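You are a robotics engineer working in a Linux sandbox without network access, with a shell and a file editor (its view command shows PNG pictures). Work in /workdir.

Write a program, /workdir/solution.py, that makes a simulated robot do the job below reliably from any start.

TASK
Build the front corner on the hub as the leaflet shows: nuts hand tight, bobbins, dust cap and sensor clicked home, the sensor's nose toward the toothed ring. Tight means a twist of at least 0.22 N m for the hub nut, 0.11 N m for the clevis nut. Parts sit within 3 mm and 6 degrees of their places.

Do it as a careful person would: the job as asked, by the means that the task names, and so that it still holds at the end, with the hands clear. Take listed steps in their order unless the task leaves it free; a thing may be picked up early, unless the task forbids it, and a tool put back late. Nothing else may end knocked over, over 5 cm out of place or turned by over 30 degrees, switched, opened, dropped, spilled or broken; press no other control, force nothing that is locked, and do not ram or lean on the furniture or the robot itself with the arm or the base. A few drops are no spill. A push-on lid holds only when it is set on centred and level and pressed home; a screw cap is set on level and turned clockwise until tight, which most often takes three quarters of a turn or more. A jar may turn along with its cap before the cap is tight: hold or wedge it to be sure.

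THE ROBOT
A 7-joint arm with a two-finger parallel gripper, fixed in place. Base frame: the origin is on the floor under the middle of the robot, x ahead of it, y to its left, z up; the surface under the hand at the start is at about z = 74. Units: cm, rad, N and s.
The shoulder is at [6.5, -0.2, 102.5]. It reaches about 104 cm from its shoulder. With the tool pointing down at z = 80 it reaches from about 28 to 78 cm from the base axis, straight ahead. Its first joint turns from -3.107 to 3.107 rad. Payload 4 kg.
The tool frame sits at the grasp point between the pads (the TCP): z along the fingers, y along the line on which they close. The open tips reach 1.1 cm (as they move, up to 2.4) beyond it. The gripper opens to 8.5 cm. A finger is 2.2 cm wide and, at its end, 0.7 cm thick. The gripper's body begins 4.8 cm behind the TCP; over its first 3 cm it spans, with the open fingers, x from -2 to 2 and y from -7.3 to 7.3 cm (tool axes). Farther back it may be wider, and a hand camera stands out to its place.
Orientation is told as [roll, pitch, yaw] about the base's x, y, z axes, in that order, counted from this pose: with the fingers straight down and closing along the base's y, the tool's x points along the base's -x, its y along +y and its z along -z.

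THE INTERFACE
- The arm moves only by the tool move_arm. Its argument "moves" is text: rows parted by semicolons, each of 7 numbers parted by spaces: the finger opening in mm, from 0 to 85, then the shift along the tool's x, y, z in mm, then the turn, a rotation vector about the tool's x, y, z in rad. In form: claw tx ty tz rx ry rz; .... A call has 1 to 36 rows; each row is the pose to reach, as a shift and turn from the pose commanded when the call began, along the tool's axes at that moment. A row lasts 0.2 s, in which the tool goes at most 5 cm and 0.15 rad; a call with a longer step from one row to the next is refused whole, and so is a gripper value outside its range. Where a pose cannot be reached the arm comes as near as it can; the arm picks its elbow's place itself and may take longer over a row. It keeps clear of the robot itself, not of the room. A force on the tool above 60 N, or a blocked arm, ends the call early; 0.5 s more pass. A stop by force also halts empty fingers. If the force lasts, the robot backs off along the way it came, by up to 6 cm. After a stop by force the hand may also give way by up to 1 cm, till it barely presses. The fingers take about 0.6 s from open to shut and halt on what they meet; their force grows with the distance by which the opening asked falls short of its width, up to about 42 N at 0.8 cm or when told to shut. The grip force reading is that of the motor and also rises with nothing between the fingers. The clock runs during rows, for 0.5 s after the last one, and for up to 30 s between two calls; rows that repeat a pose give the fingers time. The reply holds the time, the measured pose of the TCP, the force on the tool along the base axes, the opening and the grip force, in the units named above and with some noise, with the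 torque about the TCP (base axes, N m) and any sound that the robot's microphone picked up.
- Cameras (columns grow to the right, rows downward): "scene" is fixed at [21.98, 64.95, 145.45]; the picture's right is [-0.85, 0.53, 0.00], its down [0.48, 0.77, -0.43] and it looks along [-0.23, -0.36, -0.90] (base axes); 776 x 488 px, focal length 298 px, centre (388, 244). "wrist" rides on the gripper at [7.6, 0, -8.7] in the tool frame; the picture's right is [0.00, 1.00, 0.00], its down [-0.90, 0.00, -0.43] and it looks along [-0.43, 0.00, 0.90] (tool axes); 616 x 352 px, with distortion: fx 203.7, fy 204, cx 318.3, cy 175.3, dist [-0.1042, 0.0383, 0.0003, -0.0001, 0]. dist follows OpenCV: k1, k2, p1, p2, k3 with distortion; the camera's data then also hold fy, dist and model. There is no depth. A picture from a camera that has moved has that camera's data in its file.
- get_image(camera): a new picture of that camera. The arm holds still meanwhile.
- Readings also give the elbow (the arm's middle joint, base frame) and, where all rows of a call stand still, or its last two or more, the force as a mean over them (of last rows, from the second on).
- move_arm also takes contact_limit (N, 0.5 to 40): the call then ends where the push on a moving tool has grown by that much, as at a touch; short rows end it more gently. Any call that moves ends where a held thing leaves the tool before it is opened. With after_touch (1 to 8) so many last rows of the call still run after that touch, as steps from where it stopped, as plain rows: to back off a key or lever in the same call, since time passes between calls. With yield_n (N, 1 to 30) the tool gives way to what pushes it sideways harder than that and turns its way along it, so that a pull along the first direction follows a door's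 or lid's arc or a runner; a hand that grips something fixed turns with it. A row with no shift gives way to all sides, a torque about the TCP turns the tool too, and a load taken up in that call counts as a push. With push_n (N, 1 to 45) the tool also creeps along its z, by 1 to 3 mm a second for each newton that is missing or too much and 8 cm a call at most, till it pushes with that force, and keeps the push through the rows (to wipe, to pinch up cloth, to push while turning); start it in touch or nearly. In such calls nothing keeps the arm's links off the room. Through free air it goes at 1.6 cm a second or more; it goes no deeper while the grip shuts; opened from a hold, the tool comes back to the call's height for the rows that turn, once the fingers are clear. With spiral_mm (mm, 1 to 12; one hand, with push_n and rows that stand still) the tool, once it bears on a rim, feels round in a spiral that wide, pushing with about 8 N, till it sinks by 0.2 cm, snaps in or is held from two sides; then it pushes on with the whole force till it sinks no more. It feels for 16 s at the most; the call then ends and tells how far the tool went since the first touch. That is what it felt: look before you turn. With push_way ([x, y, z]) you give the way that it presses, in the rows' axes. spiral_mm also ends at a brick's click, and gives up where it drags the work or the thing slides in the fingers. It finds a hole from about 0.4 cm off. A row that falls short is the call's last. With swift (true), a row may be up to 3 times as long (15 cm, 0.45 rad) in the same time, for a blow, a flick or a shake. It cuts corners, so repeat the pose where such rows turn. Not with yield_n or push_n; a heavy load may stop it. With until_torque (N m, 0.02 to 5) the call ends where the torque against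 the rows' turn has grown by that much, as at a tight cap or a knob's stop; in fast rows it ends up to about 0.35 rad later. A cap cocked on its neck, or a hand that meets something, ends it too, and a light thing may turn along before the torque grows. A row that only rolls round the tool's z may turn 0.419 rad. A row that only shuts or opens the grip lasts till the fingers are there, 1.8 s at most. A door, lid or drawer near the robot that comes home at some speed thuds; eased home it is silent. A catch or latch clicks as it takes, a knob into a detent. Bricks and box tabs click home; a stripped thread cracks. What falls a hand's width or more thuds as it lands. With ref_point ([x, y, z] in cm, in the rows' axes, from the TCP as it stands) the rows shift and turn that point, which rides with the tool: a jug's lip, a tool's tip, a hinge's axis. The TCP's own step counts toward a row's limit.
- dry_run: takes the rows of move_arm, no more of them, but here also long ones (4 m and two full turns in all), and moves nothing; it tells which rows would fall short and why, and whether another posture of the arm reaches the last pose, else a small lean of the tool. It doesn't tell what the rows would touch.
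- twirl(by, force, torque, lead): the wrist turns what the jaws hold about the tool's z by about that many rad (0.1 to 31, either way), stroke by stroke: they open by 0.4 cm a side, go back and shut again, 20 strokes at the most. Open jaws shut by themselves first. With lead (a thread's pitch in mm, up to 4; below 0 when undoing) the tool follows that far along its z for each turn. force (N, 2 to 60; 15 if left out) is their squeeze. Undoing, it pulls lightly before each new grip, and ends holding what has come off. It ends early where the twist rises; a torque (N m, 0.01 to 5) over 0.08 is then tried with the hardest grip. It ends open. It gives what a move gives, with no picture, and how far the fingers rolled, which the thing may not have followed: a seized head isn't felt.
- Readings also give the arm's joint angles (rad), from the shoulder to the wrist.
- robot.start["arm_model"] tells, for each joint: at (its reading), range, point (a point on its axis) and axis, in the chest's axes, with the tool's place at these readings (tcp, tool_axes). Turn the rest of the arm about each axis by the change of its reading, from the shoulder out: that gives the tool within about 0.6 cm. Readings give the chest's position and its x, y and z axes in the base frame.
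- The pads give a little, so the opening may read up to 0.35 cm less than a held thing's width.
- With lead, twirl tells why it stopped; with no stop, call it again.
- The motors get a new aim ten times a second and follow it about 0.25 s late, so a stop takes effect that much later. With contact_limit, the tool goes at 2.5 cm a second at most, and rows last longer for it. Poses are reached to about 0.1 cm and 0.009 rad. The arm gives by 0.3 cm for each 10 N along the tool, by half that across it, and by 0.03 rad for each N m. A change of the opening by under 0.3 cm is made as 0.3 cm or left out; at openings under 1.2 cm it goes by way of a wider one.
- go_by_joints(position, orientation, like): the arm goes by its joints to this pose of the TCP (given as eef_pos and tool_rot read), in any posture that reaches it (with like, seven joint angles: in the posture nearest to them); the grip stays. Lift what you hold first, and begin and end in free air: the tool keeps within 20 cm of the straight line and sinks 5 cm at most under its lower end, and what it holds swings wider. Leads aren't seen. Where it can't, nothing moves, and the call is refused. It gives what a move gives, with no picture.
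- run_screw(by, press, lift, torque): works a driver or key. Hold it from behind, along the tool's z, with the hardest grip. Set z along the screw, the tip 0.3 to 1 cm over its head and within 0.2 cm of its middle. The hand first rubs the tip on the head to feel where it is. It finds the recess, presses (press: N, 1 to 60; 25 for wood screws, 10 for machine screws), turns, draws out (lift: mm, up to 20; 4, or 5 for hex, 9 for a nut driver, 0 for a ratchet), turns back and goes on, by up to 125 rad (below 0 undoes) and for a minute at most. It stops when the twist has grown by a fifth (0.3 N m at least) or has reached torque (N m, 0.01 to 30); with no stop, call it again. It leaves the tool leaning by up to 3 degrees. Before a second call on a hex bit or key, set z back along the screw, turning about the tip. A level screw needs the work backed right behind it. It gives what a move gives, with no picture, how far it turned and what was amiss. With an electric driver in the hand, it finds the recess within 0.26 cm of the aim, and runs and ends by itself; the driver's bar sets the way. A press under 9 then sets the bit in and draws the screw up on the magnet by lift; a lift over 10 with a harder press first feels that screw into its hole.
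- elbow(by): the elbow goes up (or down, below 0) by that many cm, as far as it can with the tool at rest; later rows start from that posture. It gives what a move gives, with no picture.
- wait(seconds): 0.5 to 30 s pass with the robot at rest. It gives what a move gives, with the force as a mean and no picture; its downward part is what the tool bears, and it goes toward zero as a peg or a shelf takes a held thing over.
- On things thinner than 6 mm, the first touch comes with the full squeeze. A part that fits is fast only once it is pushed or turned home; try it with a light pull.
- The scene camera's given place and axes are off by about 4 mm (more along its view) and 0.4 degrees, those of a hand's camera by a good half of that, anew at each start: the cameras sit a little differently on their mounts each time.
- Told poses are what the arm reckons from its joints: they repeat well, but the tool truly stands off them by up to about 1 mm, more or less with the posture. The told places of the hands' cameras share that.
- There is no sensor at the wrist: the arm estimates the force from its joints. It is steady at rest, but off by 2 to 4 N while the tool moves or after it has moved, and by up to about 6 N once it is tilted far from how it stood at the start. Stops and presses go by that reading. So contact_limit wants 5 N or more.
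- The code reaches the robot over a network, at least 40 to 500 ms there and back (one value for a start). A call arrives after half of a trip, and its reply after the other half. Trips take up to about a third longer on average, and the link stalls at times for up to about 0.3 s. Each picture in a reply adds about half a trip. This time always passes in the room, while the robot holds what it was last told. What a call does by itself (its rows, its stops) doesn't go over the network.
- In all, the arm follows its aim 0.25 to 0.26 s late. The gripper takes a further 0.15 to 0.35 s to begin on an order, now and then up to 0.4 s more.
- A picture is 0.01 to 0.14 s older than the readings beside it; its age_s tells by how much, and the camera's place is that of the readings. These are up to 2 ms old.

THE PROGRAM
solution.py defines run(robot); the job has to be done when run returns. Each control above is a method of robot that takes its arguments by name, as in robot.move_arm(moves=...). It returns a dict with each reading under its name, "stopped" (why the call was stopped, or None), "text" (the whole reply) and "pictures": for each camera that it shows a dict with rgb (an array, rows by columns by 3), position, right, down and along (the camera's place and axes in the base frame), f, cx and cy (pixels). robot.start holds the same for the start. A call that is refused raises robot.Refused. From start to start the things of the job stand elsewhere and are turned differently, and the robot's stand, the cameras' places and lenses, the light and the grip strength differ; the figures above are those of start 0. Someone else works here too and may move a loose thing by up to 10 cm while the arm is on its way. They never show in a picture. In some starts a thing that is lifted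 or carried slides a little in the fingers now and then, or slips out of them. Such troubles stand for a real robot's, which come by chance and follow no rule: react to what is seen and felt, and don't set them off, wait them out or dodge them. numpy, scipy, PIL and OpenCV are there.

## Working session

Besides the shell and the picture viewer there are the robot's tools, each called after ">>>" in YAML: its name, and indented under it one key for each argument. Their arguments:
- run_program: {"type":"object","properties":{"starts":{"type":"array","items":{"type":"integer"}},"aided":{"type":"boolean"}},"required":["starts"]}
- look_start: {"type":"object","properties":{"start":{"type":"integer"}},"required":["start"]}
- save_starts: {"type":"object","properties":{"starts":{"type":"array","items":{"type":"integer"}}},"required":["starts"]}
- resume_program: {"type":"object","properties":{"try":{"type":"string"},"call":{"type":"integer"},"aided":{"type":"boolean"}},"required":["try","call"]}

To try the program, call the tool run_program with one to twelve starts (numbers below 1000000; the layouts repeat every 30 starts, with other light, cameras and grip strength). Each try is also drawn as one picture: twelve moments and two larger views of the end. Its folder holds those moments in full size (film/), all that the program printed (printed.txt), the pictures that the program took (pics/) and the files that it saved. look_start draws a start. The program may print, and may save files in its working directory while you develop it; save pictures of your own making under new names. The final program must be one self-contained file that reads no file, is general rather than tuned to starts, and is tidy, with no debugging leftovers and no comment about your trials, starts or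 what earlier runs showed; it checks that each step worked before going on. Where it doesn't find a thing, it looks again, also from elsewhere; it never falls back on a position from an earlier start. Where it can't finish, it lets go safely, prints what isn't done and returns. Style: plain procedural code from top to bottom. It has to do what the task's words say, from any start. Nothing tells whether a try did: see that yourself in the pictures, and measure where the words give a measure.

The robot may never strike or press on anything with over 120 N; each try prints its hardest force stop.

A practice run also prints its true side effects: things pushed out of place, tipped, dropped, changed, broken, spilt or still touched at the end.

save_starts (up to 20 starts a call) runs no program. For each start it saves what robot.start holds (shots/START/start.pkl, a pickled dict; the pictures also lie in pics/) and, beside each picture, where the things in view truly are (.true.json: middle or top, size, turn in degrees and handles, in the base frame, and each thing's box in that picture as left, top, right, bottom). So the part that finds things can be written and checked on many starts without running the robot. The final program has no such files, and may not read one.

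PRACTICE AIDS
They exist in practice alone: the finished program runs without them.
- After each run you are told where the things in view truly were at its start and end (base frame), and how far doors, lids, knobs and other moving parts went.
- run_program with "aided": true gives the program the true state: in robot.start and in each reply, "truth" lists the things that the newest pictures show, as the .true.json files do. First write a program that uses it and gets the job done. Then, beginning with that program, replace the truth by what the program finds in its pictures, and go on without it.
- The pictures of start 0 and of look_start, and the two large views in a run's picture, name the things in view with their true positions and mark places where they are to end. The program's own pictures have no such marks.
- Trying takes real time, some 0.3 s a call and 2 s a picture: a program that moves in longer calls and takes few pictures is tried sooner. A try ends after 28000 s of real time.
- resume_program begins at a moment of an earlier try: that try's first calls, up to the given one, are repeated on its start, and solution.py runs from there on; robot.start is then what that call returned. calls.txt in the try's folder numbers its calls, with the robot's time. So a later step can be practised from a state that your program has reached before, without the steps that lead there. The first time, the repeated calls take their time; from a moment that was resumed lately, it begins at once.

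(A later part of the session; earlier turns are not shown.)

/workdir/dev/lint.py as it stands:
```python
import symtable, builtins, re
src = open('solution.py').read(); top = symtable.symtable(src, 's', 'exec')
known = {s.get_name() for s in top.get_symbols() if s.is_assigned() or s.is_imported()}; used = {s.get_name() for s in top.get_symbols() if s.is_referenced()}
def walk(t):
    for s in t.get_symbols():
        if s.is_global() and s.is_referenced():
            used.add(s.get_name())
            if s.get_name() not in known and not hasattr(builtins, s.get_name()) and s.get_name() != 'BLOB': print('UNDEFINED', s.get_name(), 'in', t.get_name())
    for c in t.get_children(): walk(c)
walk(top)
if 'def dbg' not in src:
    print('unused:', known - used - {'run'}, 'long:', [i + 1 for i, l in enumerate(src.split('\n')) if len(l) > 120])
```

```bash
cd /workdir && wc -l src/* && cat build.sh && cat dev/drop.py
```

```text
   83 src/00_head.py
  114 src/10_shapes.py
  109 src/20_parts.py
  114 src/30_fit.py
  232 src/40_motion.py
  101 src/50_hub.py
  149 src/60_find.py
  226 src/65_search.py
  271 src/70_pick.py
  139 src/80_place.py
  115 src/90_run.py
 1653 total
#!/bin/bash
# build.sh dev [extra files] | final
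cd /workdir
if [ "$1" = final ]; then cat src/*.py | grep -v '# DEV$' > solution.py; else shift; cat src/*.py dev/devlog.py "$@" > solution.py; fi
python3 dev/lint.py; python3 -c "import solution" && date
# forces one drop on the way to the seat for the kinds in DROPS
_travel = travel; DROPPED = set(); RNG = []
def travel(job, goal, step=42.0):
    n = len(job['to do'])
    if sys._getframe(1).f_code.co_name != 'put_on' or n in DROPPED or job['taken']['kind'] not in DROPS: return _travel(job, goal, step)
    if not RNG: RNG.append(np.random.default_rng(int(job['hub'][0, 3] * 100)))
    DROPPED.add(n); kind = job['taken']['kind']
    rows = []; real = globals()['drive']; globals()['drive'] = lambda j, r, g: rows.extend(r + [g] * 5)
    _travel(job, goal, step); globals()['drive'] = real
    k = int((len(rows) - 5) * RNG[0].uniform(0.0, 0.95)); rows = [within_reach(T) for T in rows[:k + 3]]
    if k > 30: real(job, rows[:k - 20], rows[k - 20]); rows = rows[k - 20:]; k = 20
    w = min(GRIPS[kind][0] + 5, 85); begin = job['aim']
    text = '; '.join(' '.join(f'{v:.5f}' for v in np.r_[job['claw'] if i < k else w, twist_between(pose(), inv(begin) @ T)]) for i, T in enumerate(rows))
    note(job, job['robot'].move_arm(moves=text)); job['held'] = None; job['claw'] = w
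    raise Setback(f"FORCED drop at {apply(inv(job['hub']), job['tool'][:3, 3]).round()}")
```

```bash
cd /workdir && cat src/00_head.py src/20_parts.py src/40_motion.py
```

```text
"""Builds the front corner on the hub, step by step as the leaflet shows.

Lengths are in mm and poses are 4 x 4 matrices in the base frame. Parts are found by colour and
outline in the wrist camera's pictures, and measured by fitting their edges to those pictures.
"""
import cv2
import numpy as np
from scipy.ndimage import map_coordinates
from scipy.spatial.transform import Rotation

PI = np.pi
UP = np.array([0.0, 0.0, 1.0])


class Setback(Exception):
    """A step did not work out."""


# ---------------------------------------------------------------- poses

def pose(p=(0, 0, 0), turn=(0, 0, 0)):
    T = np.eye(4)
    T[:3, :3] = Rotation.from_rotvec(turn).as_matrix()
    T[:3, 3] = p
    return T


def flat(x=0.0, y=0.0, z=0.0, yaw=0.0):
    return pose((x, y, z), (0, 0, yaw))


def inv(T):
    return np.linalg.inv(T)


def apply(T, points):
    return np.asarray(points, float) @ T[:3, :3].T + T[:3, 3]


def shifted(T, by):
    return pose(by) @ T


def nudged(T, twist):
    """T shifted by twist[:3] and turned about its own origin by twist[3:], along the base axes."""
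    moved = pose(turn=twist[3:]) @ T
    moved[:3, 3] = T[:3, 3] + twist[:3]
    return moved


def twist_between(A, B):
    return np.r_[B[:3, 3] - A[:3, 3], Rotation.from_matrix(B[:3, :3] @ A[:3, :3].T).as_rotvec()]


def lever(A, B):
    """Takes a twist about the origin of A to the same twist about the origin of B."""
    return np.block([[np.eye(3), np.cross(np.eye(3), (A - B)[:3, 3])], [np.zeros((3, 3)), np.eye(3)]])


def yaw_of(T):
    return np.arctan2(T[1, 0], T[0, 0])


def lean_of(T):
    return np.arccos(np.clip(abs(T[2, 2]), 0, 1))


def standing(T):
    return T[2, 2] > 0.85


def wrap(angle, period=2 * PI):
    return (angle + period / 2) % period - period / 2


def heading(angle):
    return np.array([np.cos(angle), np.sin(angle), 0.0])


def norm(v):
    return np.linalg.norm(v, axis=-1)


# ---------------------------------------------------------------- the things of the job

STUD_X, STUD_Y = -80.0, 22.0
BOBBIN_CIRCLE = 56.2
NOTCHES = repeated(circle(6.35, BOBBIN_CIRCLE), 6, PI / 6)
STUD_HOLES = mirrored(circle(4.4, 0, STUD_Y))
CLEVIS_FACE = joined(box(-15, 15, -33, 33, 5.3), mirrored(box(-45.9, 0, 7.9, 15, 1.5)), box(-19, 0, -12, 12))
DRILLINGS = [repeated(circle(2.1, 69.15 + 7 * row), 18, np.radians(5 * row)) for row in range(3)]
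UPRIGHT_FACE = joined(circle(35.65), box(-70, 39, -19.1, 19.1), taper(38.3, 19.1, 110, 13), circle(13, 110),
                      box(-97, -63, -34, 34, 6))
UPRIGHT_HOLES = [circle(29.5), circle(8.7, -50), circle(5.2, 45), circle(7.8, 67), circle(6.3, 87), circle(5.3, 110)]

# The hub's frame lies on the bench under the spindle, with x toward the tall pin.
HUB = body(140, (box(-100, 128, -82, 82), 0, 8.6, 't'), (circle(48), 8.6, 25, ''),
           (repeated(circle(6, 76), 3), 8.6, 41, 't'),
           (cut(circle(55.6), NOTCHES, repeated(circle(7.3, 40), 6)), 42.5, 46.2, 't'),
           (circle(22), 47, 53, ''), (circle(15), 53, 125, ''), (circle(12), 125, 135, ''),
           (circle(9, 110), 8.6, 75, ''), (circle(4.7, 110), 75, 105, ''))

# The leaflet's frame lies in the middle of its foot; it leans back along y.
LEAFLET = body(225, *[(box(-215, 215, 0.45 * z - 3, 200), z, z + 40, '') for z in range(0, 280, 40)])

# A part's frame lies in its underside.
MODELS = {
    'brake disc': body(94, (cut(ring(90.1, 56.4), NOTCHES, *DRILLINGS), 0, 4.6, 'T')),
    'upright': body(126, (cut(UPRIGHT_FACE, *UPRIGHT_HOLES), 13, 35, 'T'), (ring(35.6, 23), 0, 26, ''),
                    (mirrored(circle(3.6, STUD_X, STUD_Y)), 35, 59.2, 'T')),
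    'bobbin': body(12, (ring(9.1, 4.1), 9.1, 18.4, 'tb'), (circle(6), 0, 9.1, '')),
    'shim': body(37, (cut(box(-14.8, 14.8, -32.8, 32.8, 4.7), STUD_HOLES), 0.2, 3.3, 'tb')),
    'spacer': body(22, (ring(19.2, 15.95), 0.25, 14.1, 'tb')),
    'hub nut': body(27, (cut(hexagon(40.75), circle(14.9), ring(40, 23.1)), 0.3, 12, 'Tb')),
    'dust cap': body(19, (circle(15.85), -0.4, 11.5, 'tb'), (circle(13), 11.5, 13, '')),
    'clevis': body(50, (cut(CLEVIS_FACE, STUD_HOLES), 0, 11.5, 't')),
    'seal ring': body(28, (ring(25.05, 15.4), 1, 6.8, 'tb')),
    'toothed ring': body(31, (cut(gear(24.9, 28, 24), circle(15.35)), 0, 9.8, 't')),
    'bearing': body(30, (ring(23.9, 19), 11.5, 13.1, 'T'), (ring(27.5, 15.3), 0, 11.5, '')),
    'sensor': body(18, (circle(7.9), 12, 34.3, 'tb'), (box(-14.5, -7, -3.9, 3.9), 19.6, 26, 'Tb'),
                   (circle(5), 0, 12, ''), (circle(6.5), 34.3, 36, '')),
    'clevis nut': body(11, (circle(3), 11, 11, ''),
                       (cut(hexagon(13.5), circle(4.35), ring(20, 7.4)), 0, 11, 'T')),
}

# What these parts are laid out on, roughly.
RESTS = {
    'brake disc': body(100, (repeated(box(26, 38, -95, 95), 2), -16, 0, 'T')),
    'bobbin': body(35, (circle(32), -5, 9, '')),
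    'sensor': body(37, (circle(34), -5, 12, '')),
    'shim': body(37, (box(-22, 22, -20, 20), -12, -1, '')),
}

# How many there are, how often each repeats in a turn, how high it lies over the bench when laid out,
# and the colours of its first layers.
KINDS = {
    'brake disc': (1, 6, 16, ('grey',)),
    'upright': (1, 1, 0, ('grey',)),
    'bobbin': (6, 0, 5, ('red', 'red')),
    'shim': (1, 2, 12, ('purple',)),
    'spacer': (1, 0, 0, ('green',)),
    'hub nut': (1, 6, 0, ('blue',)),
    'dust cap': (1, 0, 0, ('yellow',)),
    'clevis': (1, 1, 0, ('black',)),
    'seal ring': (1, 0, 0, ('black',)),
    'toothed ring': (1, 24, 0, ('black',)),
    'bearing': (2, 0, 0, ('orange',)),
    'sensor': (1, 1, 5, ('black', 'orange', 'grey')),
    'clevis nut': (2, 6, 0, ('hollow', 'brass')),
}

# The leaflet's steps: the part, what it is fitted to, its seat there, how far above the seat it begins to
# engage, and how far above the seat the hand is done with lowering it.
STEPS = [dict(zip(('kind', 'base', 'seat', 'entry', 'short'), row)) for row in (
    ('brake disc', 'hub', flat(z=41.6), 8, 11),
    *[('bobbin', 'hub', flat(yaw=PI / 6 + k * PI / 3) @ flat(BOBBIN_CIRCLE, 0, 37), 10, 1.5)
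      for k in (0, 3, 1, 4, 2, 5)],
    ('seal ring', 'hub', flat(z=53.6), 82, 57),
    ('bearing', 'hub', flat(z=62), 73, 5),
    ('spacer', 'hub', flat(z=74.5), 61, 0),
    ('upright', 'hub', flat(z=62), 73, 0),
    ('bearing', 'hub', flat(z=88.5), 47, 7),
    ('toothed ring', 'hub', flat(z=102), 33, 0),
    ('hub nut', 'hub', flat(z=112), 23, 6.3),
    ('dust cap', 'hub', flat(z=126), 9, 1),
    ('sensor', 'upright', flat(45, 0, 22.8), 12, 1.3),
    ('shim', 'upright', flat(STUD_X, 0, 35), 24, 3.5),
    ('clevis', 'upright', flat(STUD_X, 0, 38), 21, 0),
    ('clevis nut', 'upright', flat(STUD_X, STUD_Y, 50), 9, 6.2),
    ('clevis nut', 'upright', flat(STUD_X, -STUD_Y, 50), 9, 6.2))]
ROUND = [kind for kind in KINDS if MODELS[kind]['reach'] < 35]  # these may come to lie on their sides
CLICKING = ('bobbin', 'dust cap', 'sensor')

# The pitch, and the torque to tighten to in N m: about twice the least that counts as tight.
THREADS = {'hub nut': (1.5, 0.45), 'clevis nut': (1.0, 0.22)}

# Each colour is above zero where it holds. Its arguments tell how much lighter, redder and bluer than
# the bench's wood a pixel is, as logarithms.
COLOURS = {
    'wood': lambda light, red, blue: [0.17 - blue, blue + 0.35, red + 0.2, 0.25 - red, light + 1.0],
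    'grey': lambda light, red, blue: [blue - 0.17, 0.55 - blue, -0.07 - red, red + 0.4, light + 0.5],
    'black': lambda light, red, blue: [blue - 0.1, 0.65 - blue, 0.05 - red, red + 0.45, (-0.3 - light) / 2],
    'hollow': lambda light, red, blue: [(-0.85 - light) / 7, 0.45 - red, 0.55 - blue],
    'red': lambda light, red, blue: [(red - 0.5 + 0.5 * blue) / 3, 0.65 - blue],
    'orange': lambda light, red, blue: [1.3 * (red + blue - 0.16), red + 0.05, 0.45 - blue, light + 0.9],
    'yellow': lambda light, red, blue: [-0.35 - blue, red + 0.3, light + 0.4],
    'brass': lambda light, red, blue: [1.5 * (-0.15 - blue - 0.5 * red), 0.2 - red, red + 0.25],
    'green': lambda light, red, blue: [-0.35 - red, 0.2 - blue],
    'blue': lambda light, red, blue: [-0.35 - red, blue - 0.55],
    'purple': lambda light, red, blue: [red - 0.02, blue - 0.6],
}

# ---------------------------------------------------------------- moving the arm

SHOULDER = np.array([60.0, 0.0, 1025.0])
WRIST_BEHIND_TCP = 310.0
ARM_SPAN = 727.0
CARRY = 62.0  # no loose part stands as high
GIVE = 0.55  # mm for each newton
CAMERA_ON_TOOL = pose((75.8, 0, -86.5), (0, -0.4453, 0)) @ flat(yaw=PI / 2)


def hand_at(place, yaw, tilt=0.0):
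    """A tool pose with the fingers down, the camera toward yaw, and the fingers tilted that way."""
    return flat(*place, yaw) @ pose(turn=(PI, 0, 0)) @ pose(turn=(0, tilt, 0))


def bearing_of(place):
    return np.arctan2(place[1] - SHOULDER[1], place[0] - SHOULDER[0])


def wrist_turn(T):
    return wrap(yaw_of(T) - bearing_of(T[:3, 3]))


def stretch(T):
    return norm(apply(T, (0, 0, -WRIST_BEHIND_TCP)) - SHOULDER)


def reachable(T):
    return 270 < stretch(T) < ARM_SPAN and abs(wrist_turn(T)) < 2.6


def within_reach(T):
    """The pose, leant toward the robot about the TCP as far as the arm's span demands."""
    while stretch(T) > ARM_SPAN + 2 and lean_of(T) < 1.2:
        T = nudged(T, np.r_[0, 0, 0, 0.004 * heading(bearing_of(T[:3, 3]) - PI / 2)])
    return T


def joint_effects(arm, reply):
    """The twist of the tool for a turn of each joint."""
    link, effects = pose(np.multiply(reply['chest position'], 10)), []
    for axis, point, at, angle in zip(arm['axis'], np.multiply(arm['point'], 10), arm['at'], reply['joint angles']):
        turned = link[:3, :3] @ axis
        effects.append(np.r_[np.cross(turned, np.multiply(reply['eef_pos'], 10) - apply(link, point)), turned])
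        link = link @ pose(point, np.multiply(axis, angle - at)) @ pose(-point)
    return np.transpose(effects)


def note(job, reply):
    """Takes the readings of a reply."""
    turn = Rotation.from_euler('xyz', reply['tool_rot']).as_rotvec()
    job['reckoned'] = pose(np.multiply(reply['eef_pos'], 10), turn) @ pose(turn=(0, PI, 0))
    job['effects'] = joint_effects(job['arm'], reply)
    job['tool'] = job['aim'] = nudged(job['reckoned'], job['effects'] @ job['joint errors'])
    job['opening'], job['reply'] = reply['width'] * 10, reply
    job['clicked'] = job['clicked'] or 'snap' in reply['text']
    log(job, reply)  # DEV
    return reply


def send(job, poses, **options):
    """One call of move_arm through these poses. job['aim'] follows the commanded pose."""
    begin = job['aim']
    rows = [np.r_[job['claw'], twist_between(pose(), inv(begin) @ T)] for T in poses]
    moves = '; '.join(' '.join(f'{value:.5f}' for value in row) for row in rows)
    reply = note(job, job['robot'].move_arm(moves=moves, **options))
    line = poses[-1][:3, 3] - begin[:3, 3]
    if 'left the tool' in reply['text'] and job['held'] is not None:
        job['held'] = None
        raise Setback(f"the {job['taken']['kind']} slipped out of the fingers")
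    if reply['stopped'] and "row's line" in reply['stopped'] and norm(line) > 0.1:
        job['aim'] = shifted(begin, line * (line @ (job['tool'] - begin)[:3, 3]) / (line @ line))
    elif 'push_n' in options:
        job['aim'] = shifted(job['tool'], -GIVE * max(reply['wrist_force'][2], 0) * UP)
    elif not reply['stopped']:
        job['aim'] = poses[-1]
    return reply


def way(begin, end):
    """Closely spaced poses along a straight line; the wrist turns the way that keeps it off its stop."""
    yaws = [bearing_of(T[:3, 3]) + wrist_turn(T) for T in (begin, end)]
    leans = [twist_between(pose(), inv(hand_at(T[:3, 3], yaw_of(T))) @ T)[3:] for T in (begin, end)]
    turn = abs(yaws[1] - yaws[0]) + norm(leans[1] - leans[0])
    count = int(max(norm(end[:3, 3] - begin[:3, 3]) / 12, turn / 0.1)) + 2
    return [hand_at(begin[:3, 3] * (1 - s) + end[:3, 3] * s, yaws[0] * (1 - s) + yaws[1] * s)
            @ pose(turn=leans[0] * (1 - s) + leans[1] * s) for s in np.linspace(0, 1, count)]


def rows_along(path, step):
    """Poses at most a step apart along a path, with a gentle start and end."""
    gaps = [twist_between(A, B) for A, B in zip(path, path[1:])]
    progress = np.cumsum([0] + [max(norm(gap[:3]) / step, norm(gap[3:]) / 0.135, 1e-6) for gap in gaps])
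    count = int(progress[-1] + 0.999)
    paces = np.r_[0.3, 0.7, np.ones(count - 2), 0.7, 0.3] if count > 2 else np.ones(count)
    places = np.interp(np.cumsum(paces) * progress[-1] / max(count, 1), progress, np.arange(len(path))) - 1e-6
    return [nudged(path[int(at)], at % 1 * gaps[int(at)]) for at in places]


def drive(job, rows, goal):
    """Runs these rows through free air. The next move makes up for most of what this one misses by."""
    rows = [within_reach(T) for T in rows + [goal] * 2]
    while rows:
        count = 1
        while count < min(36, len(rows)) and norm(twist_between(job['aim'], rows[count])[3:]) < 2.9:
            count += 1
        if send(job, rows[:count])['stopped']:
            raise Setback('the arm was stopped on its way')
        rows = rows[count:]
    scatter = np.array([0.15, 0.15, 0.15, 0.002, 0.002, 0.002])
    job['aim'] = nudged(job['tool'], np.clip(0.4 * twist_between(job['tool'], job['aim']), -scatter, scatter))


def move(job, *stations, step=45.0):
    """Straight from one pose to the next."""
    legs = zip((job['aim'],) + stations, stations)
    drive(job, [T for begin, end in legs for T in rows_along(way(begin, end), step)], stations[-1])


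def take_posture(job, T):
    """To this pose with the elbow up and the wrist in the middle of its range."""
    angles = Rotation.from_matrix((T @ pose(turn=(0, PI, 0)))[:3, :3]).as_euler('xyz')
    try:
        note(job, job['robot'].go_by_joints(position=(T[:3, 3] / 10).tolist(), orientation=angles.tolist(),
                                            like=[float(bearing_of(T[:3, 3])), 0.3, 0, 1.5, 0, 1.3, 0]))
    except job['robot'].Refused:
        move(job, T)


def hand_points(opening):
    """Points on the fingers, their links, the palm, the wrist and the camera, in the tool's frame."""
    half, tip = opening / 2, tip_reach(opening)
    bars = [(11, half, tip), (11, half + 8, tip), (11, half + 10, tip - 12), (11, half + 13, tip - 24),
            (14, half + 16, tip - 38), (14, half + 31, tip - 48), (14, half / 2 + 49, tip / 2 - 60), (14, 67, -72),
            (20, 0, -52), (20, 18, -52), (38, 0, -80), (30, 30, -80)]
    bars += [(x, y, z) for x, y in ((46, 0), (33, 33)) for z in range(-310, -120, 45)]
    points = [(front * x, side * y, z) for x, y, z in bars for front in (-1, 0, 1) for side in (-1, 1)]
    return np.array(points + [(x, y, -74) for x in (55, 78, 100) for y in range(-44, 45, 22)])


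def loose_bodies(job):
    return [(MODELS[part['kind']], part['pose']) for part in job['loose']]


def obstacles(job):
    return job['fixtures'] + job['rests'] + loose_bodies(job)


def rise_over(things, points):
    """By how much these points must be raised to pass well over the bodies."""
    rise = 0.0
    for model, T in things:
        if norm(points[:, :2] - T[:2, 3]).min() < 1.5 * model['reach'] + 15:
            x, y, z = apply(inv(T), points).T
            for shape, _, top, _ in model['layers']:
                rise = np.max((top + 14 - z)[shape(x, y) < 14], initial=rise)
    return rise


def waiting_pose(job):
    return hand_at(apply(job['hub'], (0, -90, 300)), yaw_of(job['hub']) + PI / 2)


def travel(job, goal):
    """Up, across as low as the things on the bench allow, and down; the hand turns well in front of the leaflet."""
    if job['reply']['joint angles'][5] < 0:  # the wrist has flipped over
        move(job, shifted(job['aim'], (job['bench'] + 300 - job['aim'][2, 3]) * UP))
        take_posture(job, waiting_pose(job))
    points = np.vstack([hand_points(opening) for opening in np.linspace(job['opening'], job['claw'] or job['opening'], 3)])
    things, step = obstacles(job), 42
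    if job['held'] is not None:
        points = np.vstack([points, apply(job['held'], MODELS[job['taken']['kind']]['hull'])])
        step = 16 if job['taken']['kind'] == 'brake disc' else step
    ends = [shifted(T, max(job['bench'] + CARRY - apply(T, points)[:, 2].min(), 0) * UP) for T in (job['aim'], goal)]
    if norm(twist_between(*ends)[3:]) > 0.7:
        outward = job['hub'][:3, 1]
        ends[1:1] = [hand_at(T[:3, 3] + min(75 - (T - job['hub'])[:3, 3] @ outward, 0) * outward, yaw_of(T),
                             min(np.arcsin(T[2, 0]), 0.4)) for T in ends]
    path = [T for begin, end in zip(ends, ends[1:]) for T in way(begin, end)]
    rises, index = np.array([rise_over(things, apply(T, points)) for T in path]), np.arange(len(path))
    path = [shifted(T, np.max(rises - 14 * np.maximum(abs(index - k) - 1, 0)) * UP) for k, T in enumerate(path)]
    drive(job, rows_along([job['aim'], path[0]], step / 2) + rows_along(path, step)
          + rows_along([path[-1], goal], step / 2), goal)


def settle(job, goal, point):
    """Brings a point of the tool closely over its goal, each time from above, since the arm sticks on tiny steps."""
    for _ in range(3):
        sag = (job['tool'] - job['aim'])[:3, :3] @ point[:3, 3]
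        move(job, shifted(goal, 5 * UP - sag), shifted(goal, -sag), step=6)
        dbg('    miss', twist_between(goal @ point, job['tool'] @ point) * [1, 1, 1, 1e3, 1e3, 1e3])  # DEV
        if norm(((goal - job['tool']) @ point)[:2, 3]) < 0.5:
            return True
    return False


def set_claw(job, opening):
    job['claw'] = np.clip(opening, 0, 85)
    send(job, [job['aim']] * 2)


def lower(job, depth, limit=6, along=-UP):
    """Straight on by so much, or to a touch."""
    count = int(depth / 10) + 1
    send(job, [shifted(job['aim'], depth * (row + 1) / count * along) for row in range(count)], contact_limit=limit)


def as_view(job, picture):
    told = pose(np.multiply(picture['position'], 10))
    told[:3, :3] = Rotation.from_matrix(np.c_[picture['right'], picture['down'], picture['along']]).as_matrix()
    return dict(told=told, camera=told, image=picture['rgb'].astype(np.float32), opening=job['opening'],
                effects=job['effects'], focal=np.array([picture['f'], picture.get('fy', picture['f'])]),
                centre=np.array([picture['cx'], picture['cy']]) - 0.5, dist=picture.get('dist', np.zeros(5)),
                clear=np.ones(picture['rgb'].shape[:2], np.uint8))


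def mounted(job, view):
    """Gives a view of the wrist camera the place that the calibration finds for it."""
    told = shifted(view['told'], -np.median(job['camera shifts'], axis=0))
    view['tool'] = nudged(told @ inv(CAMERA_ON_TOOL), view['effects'] @ job['joint errors'])
    view['camera'] = view['tool'] @ CAMERA_ON_TOOL @ job['mount']
    view['clear'] = clear_of_hand(view, view['opening'])
    return view


def look(job):
    view = as_view(job, job['robot'].get_image(camera='wrist')['pictures']['wrist'])
    job['camera shifts'].append((view['told'] - job['reckoned'] @ CAMERA_ON_TOOL)[:3, 3])
    keep(job, view)  # DEV
    return mounted(job, view)
```

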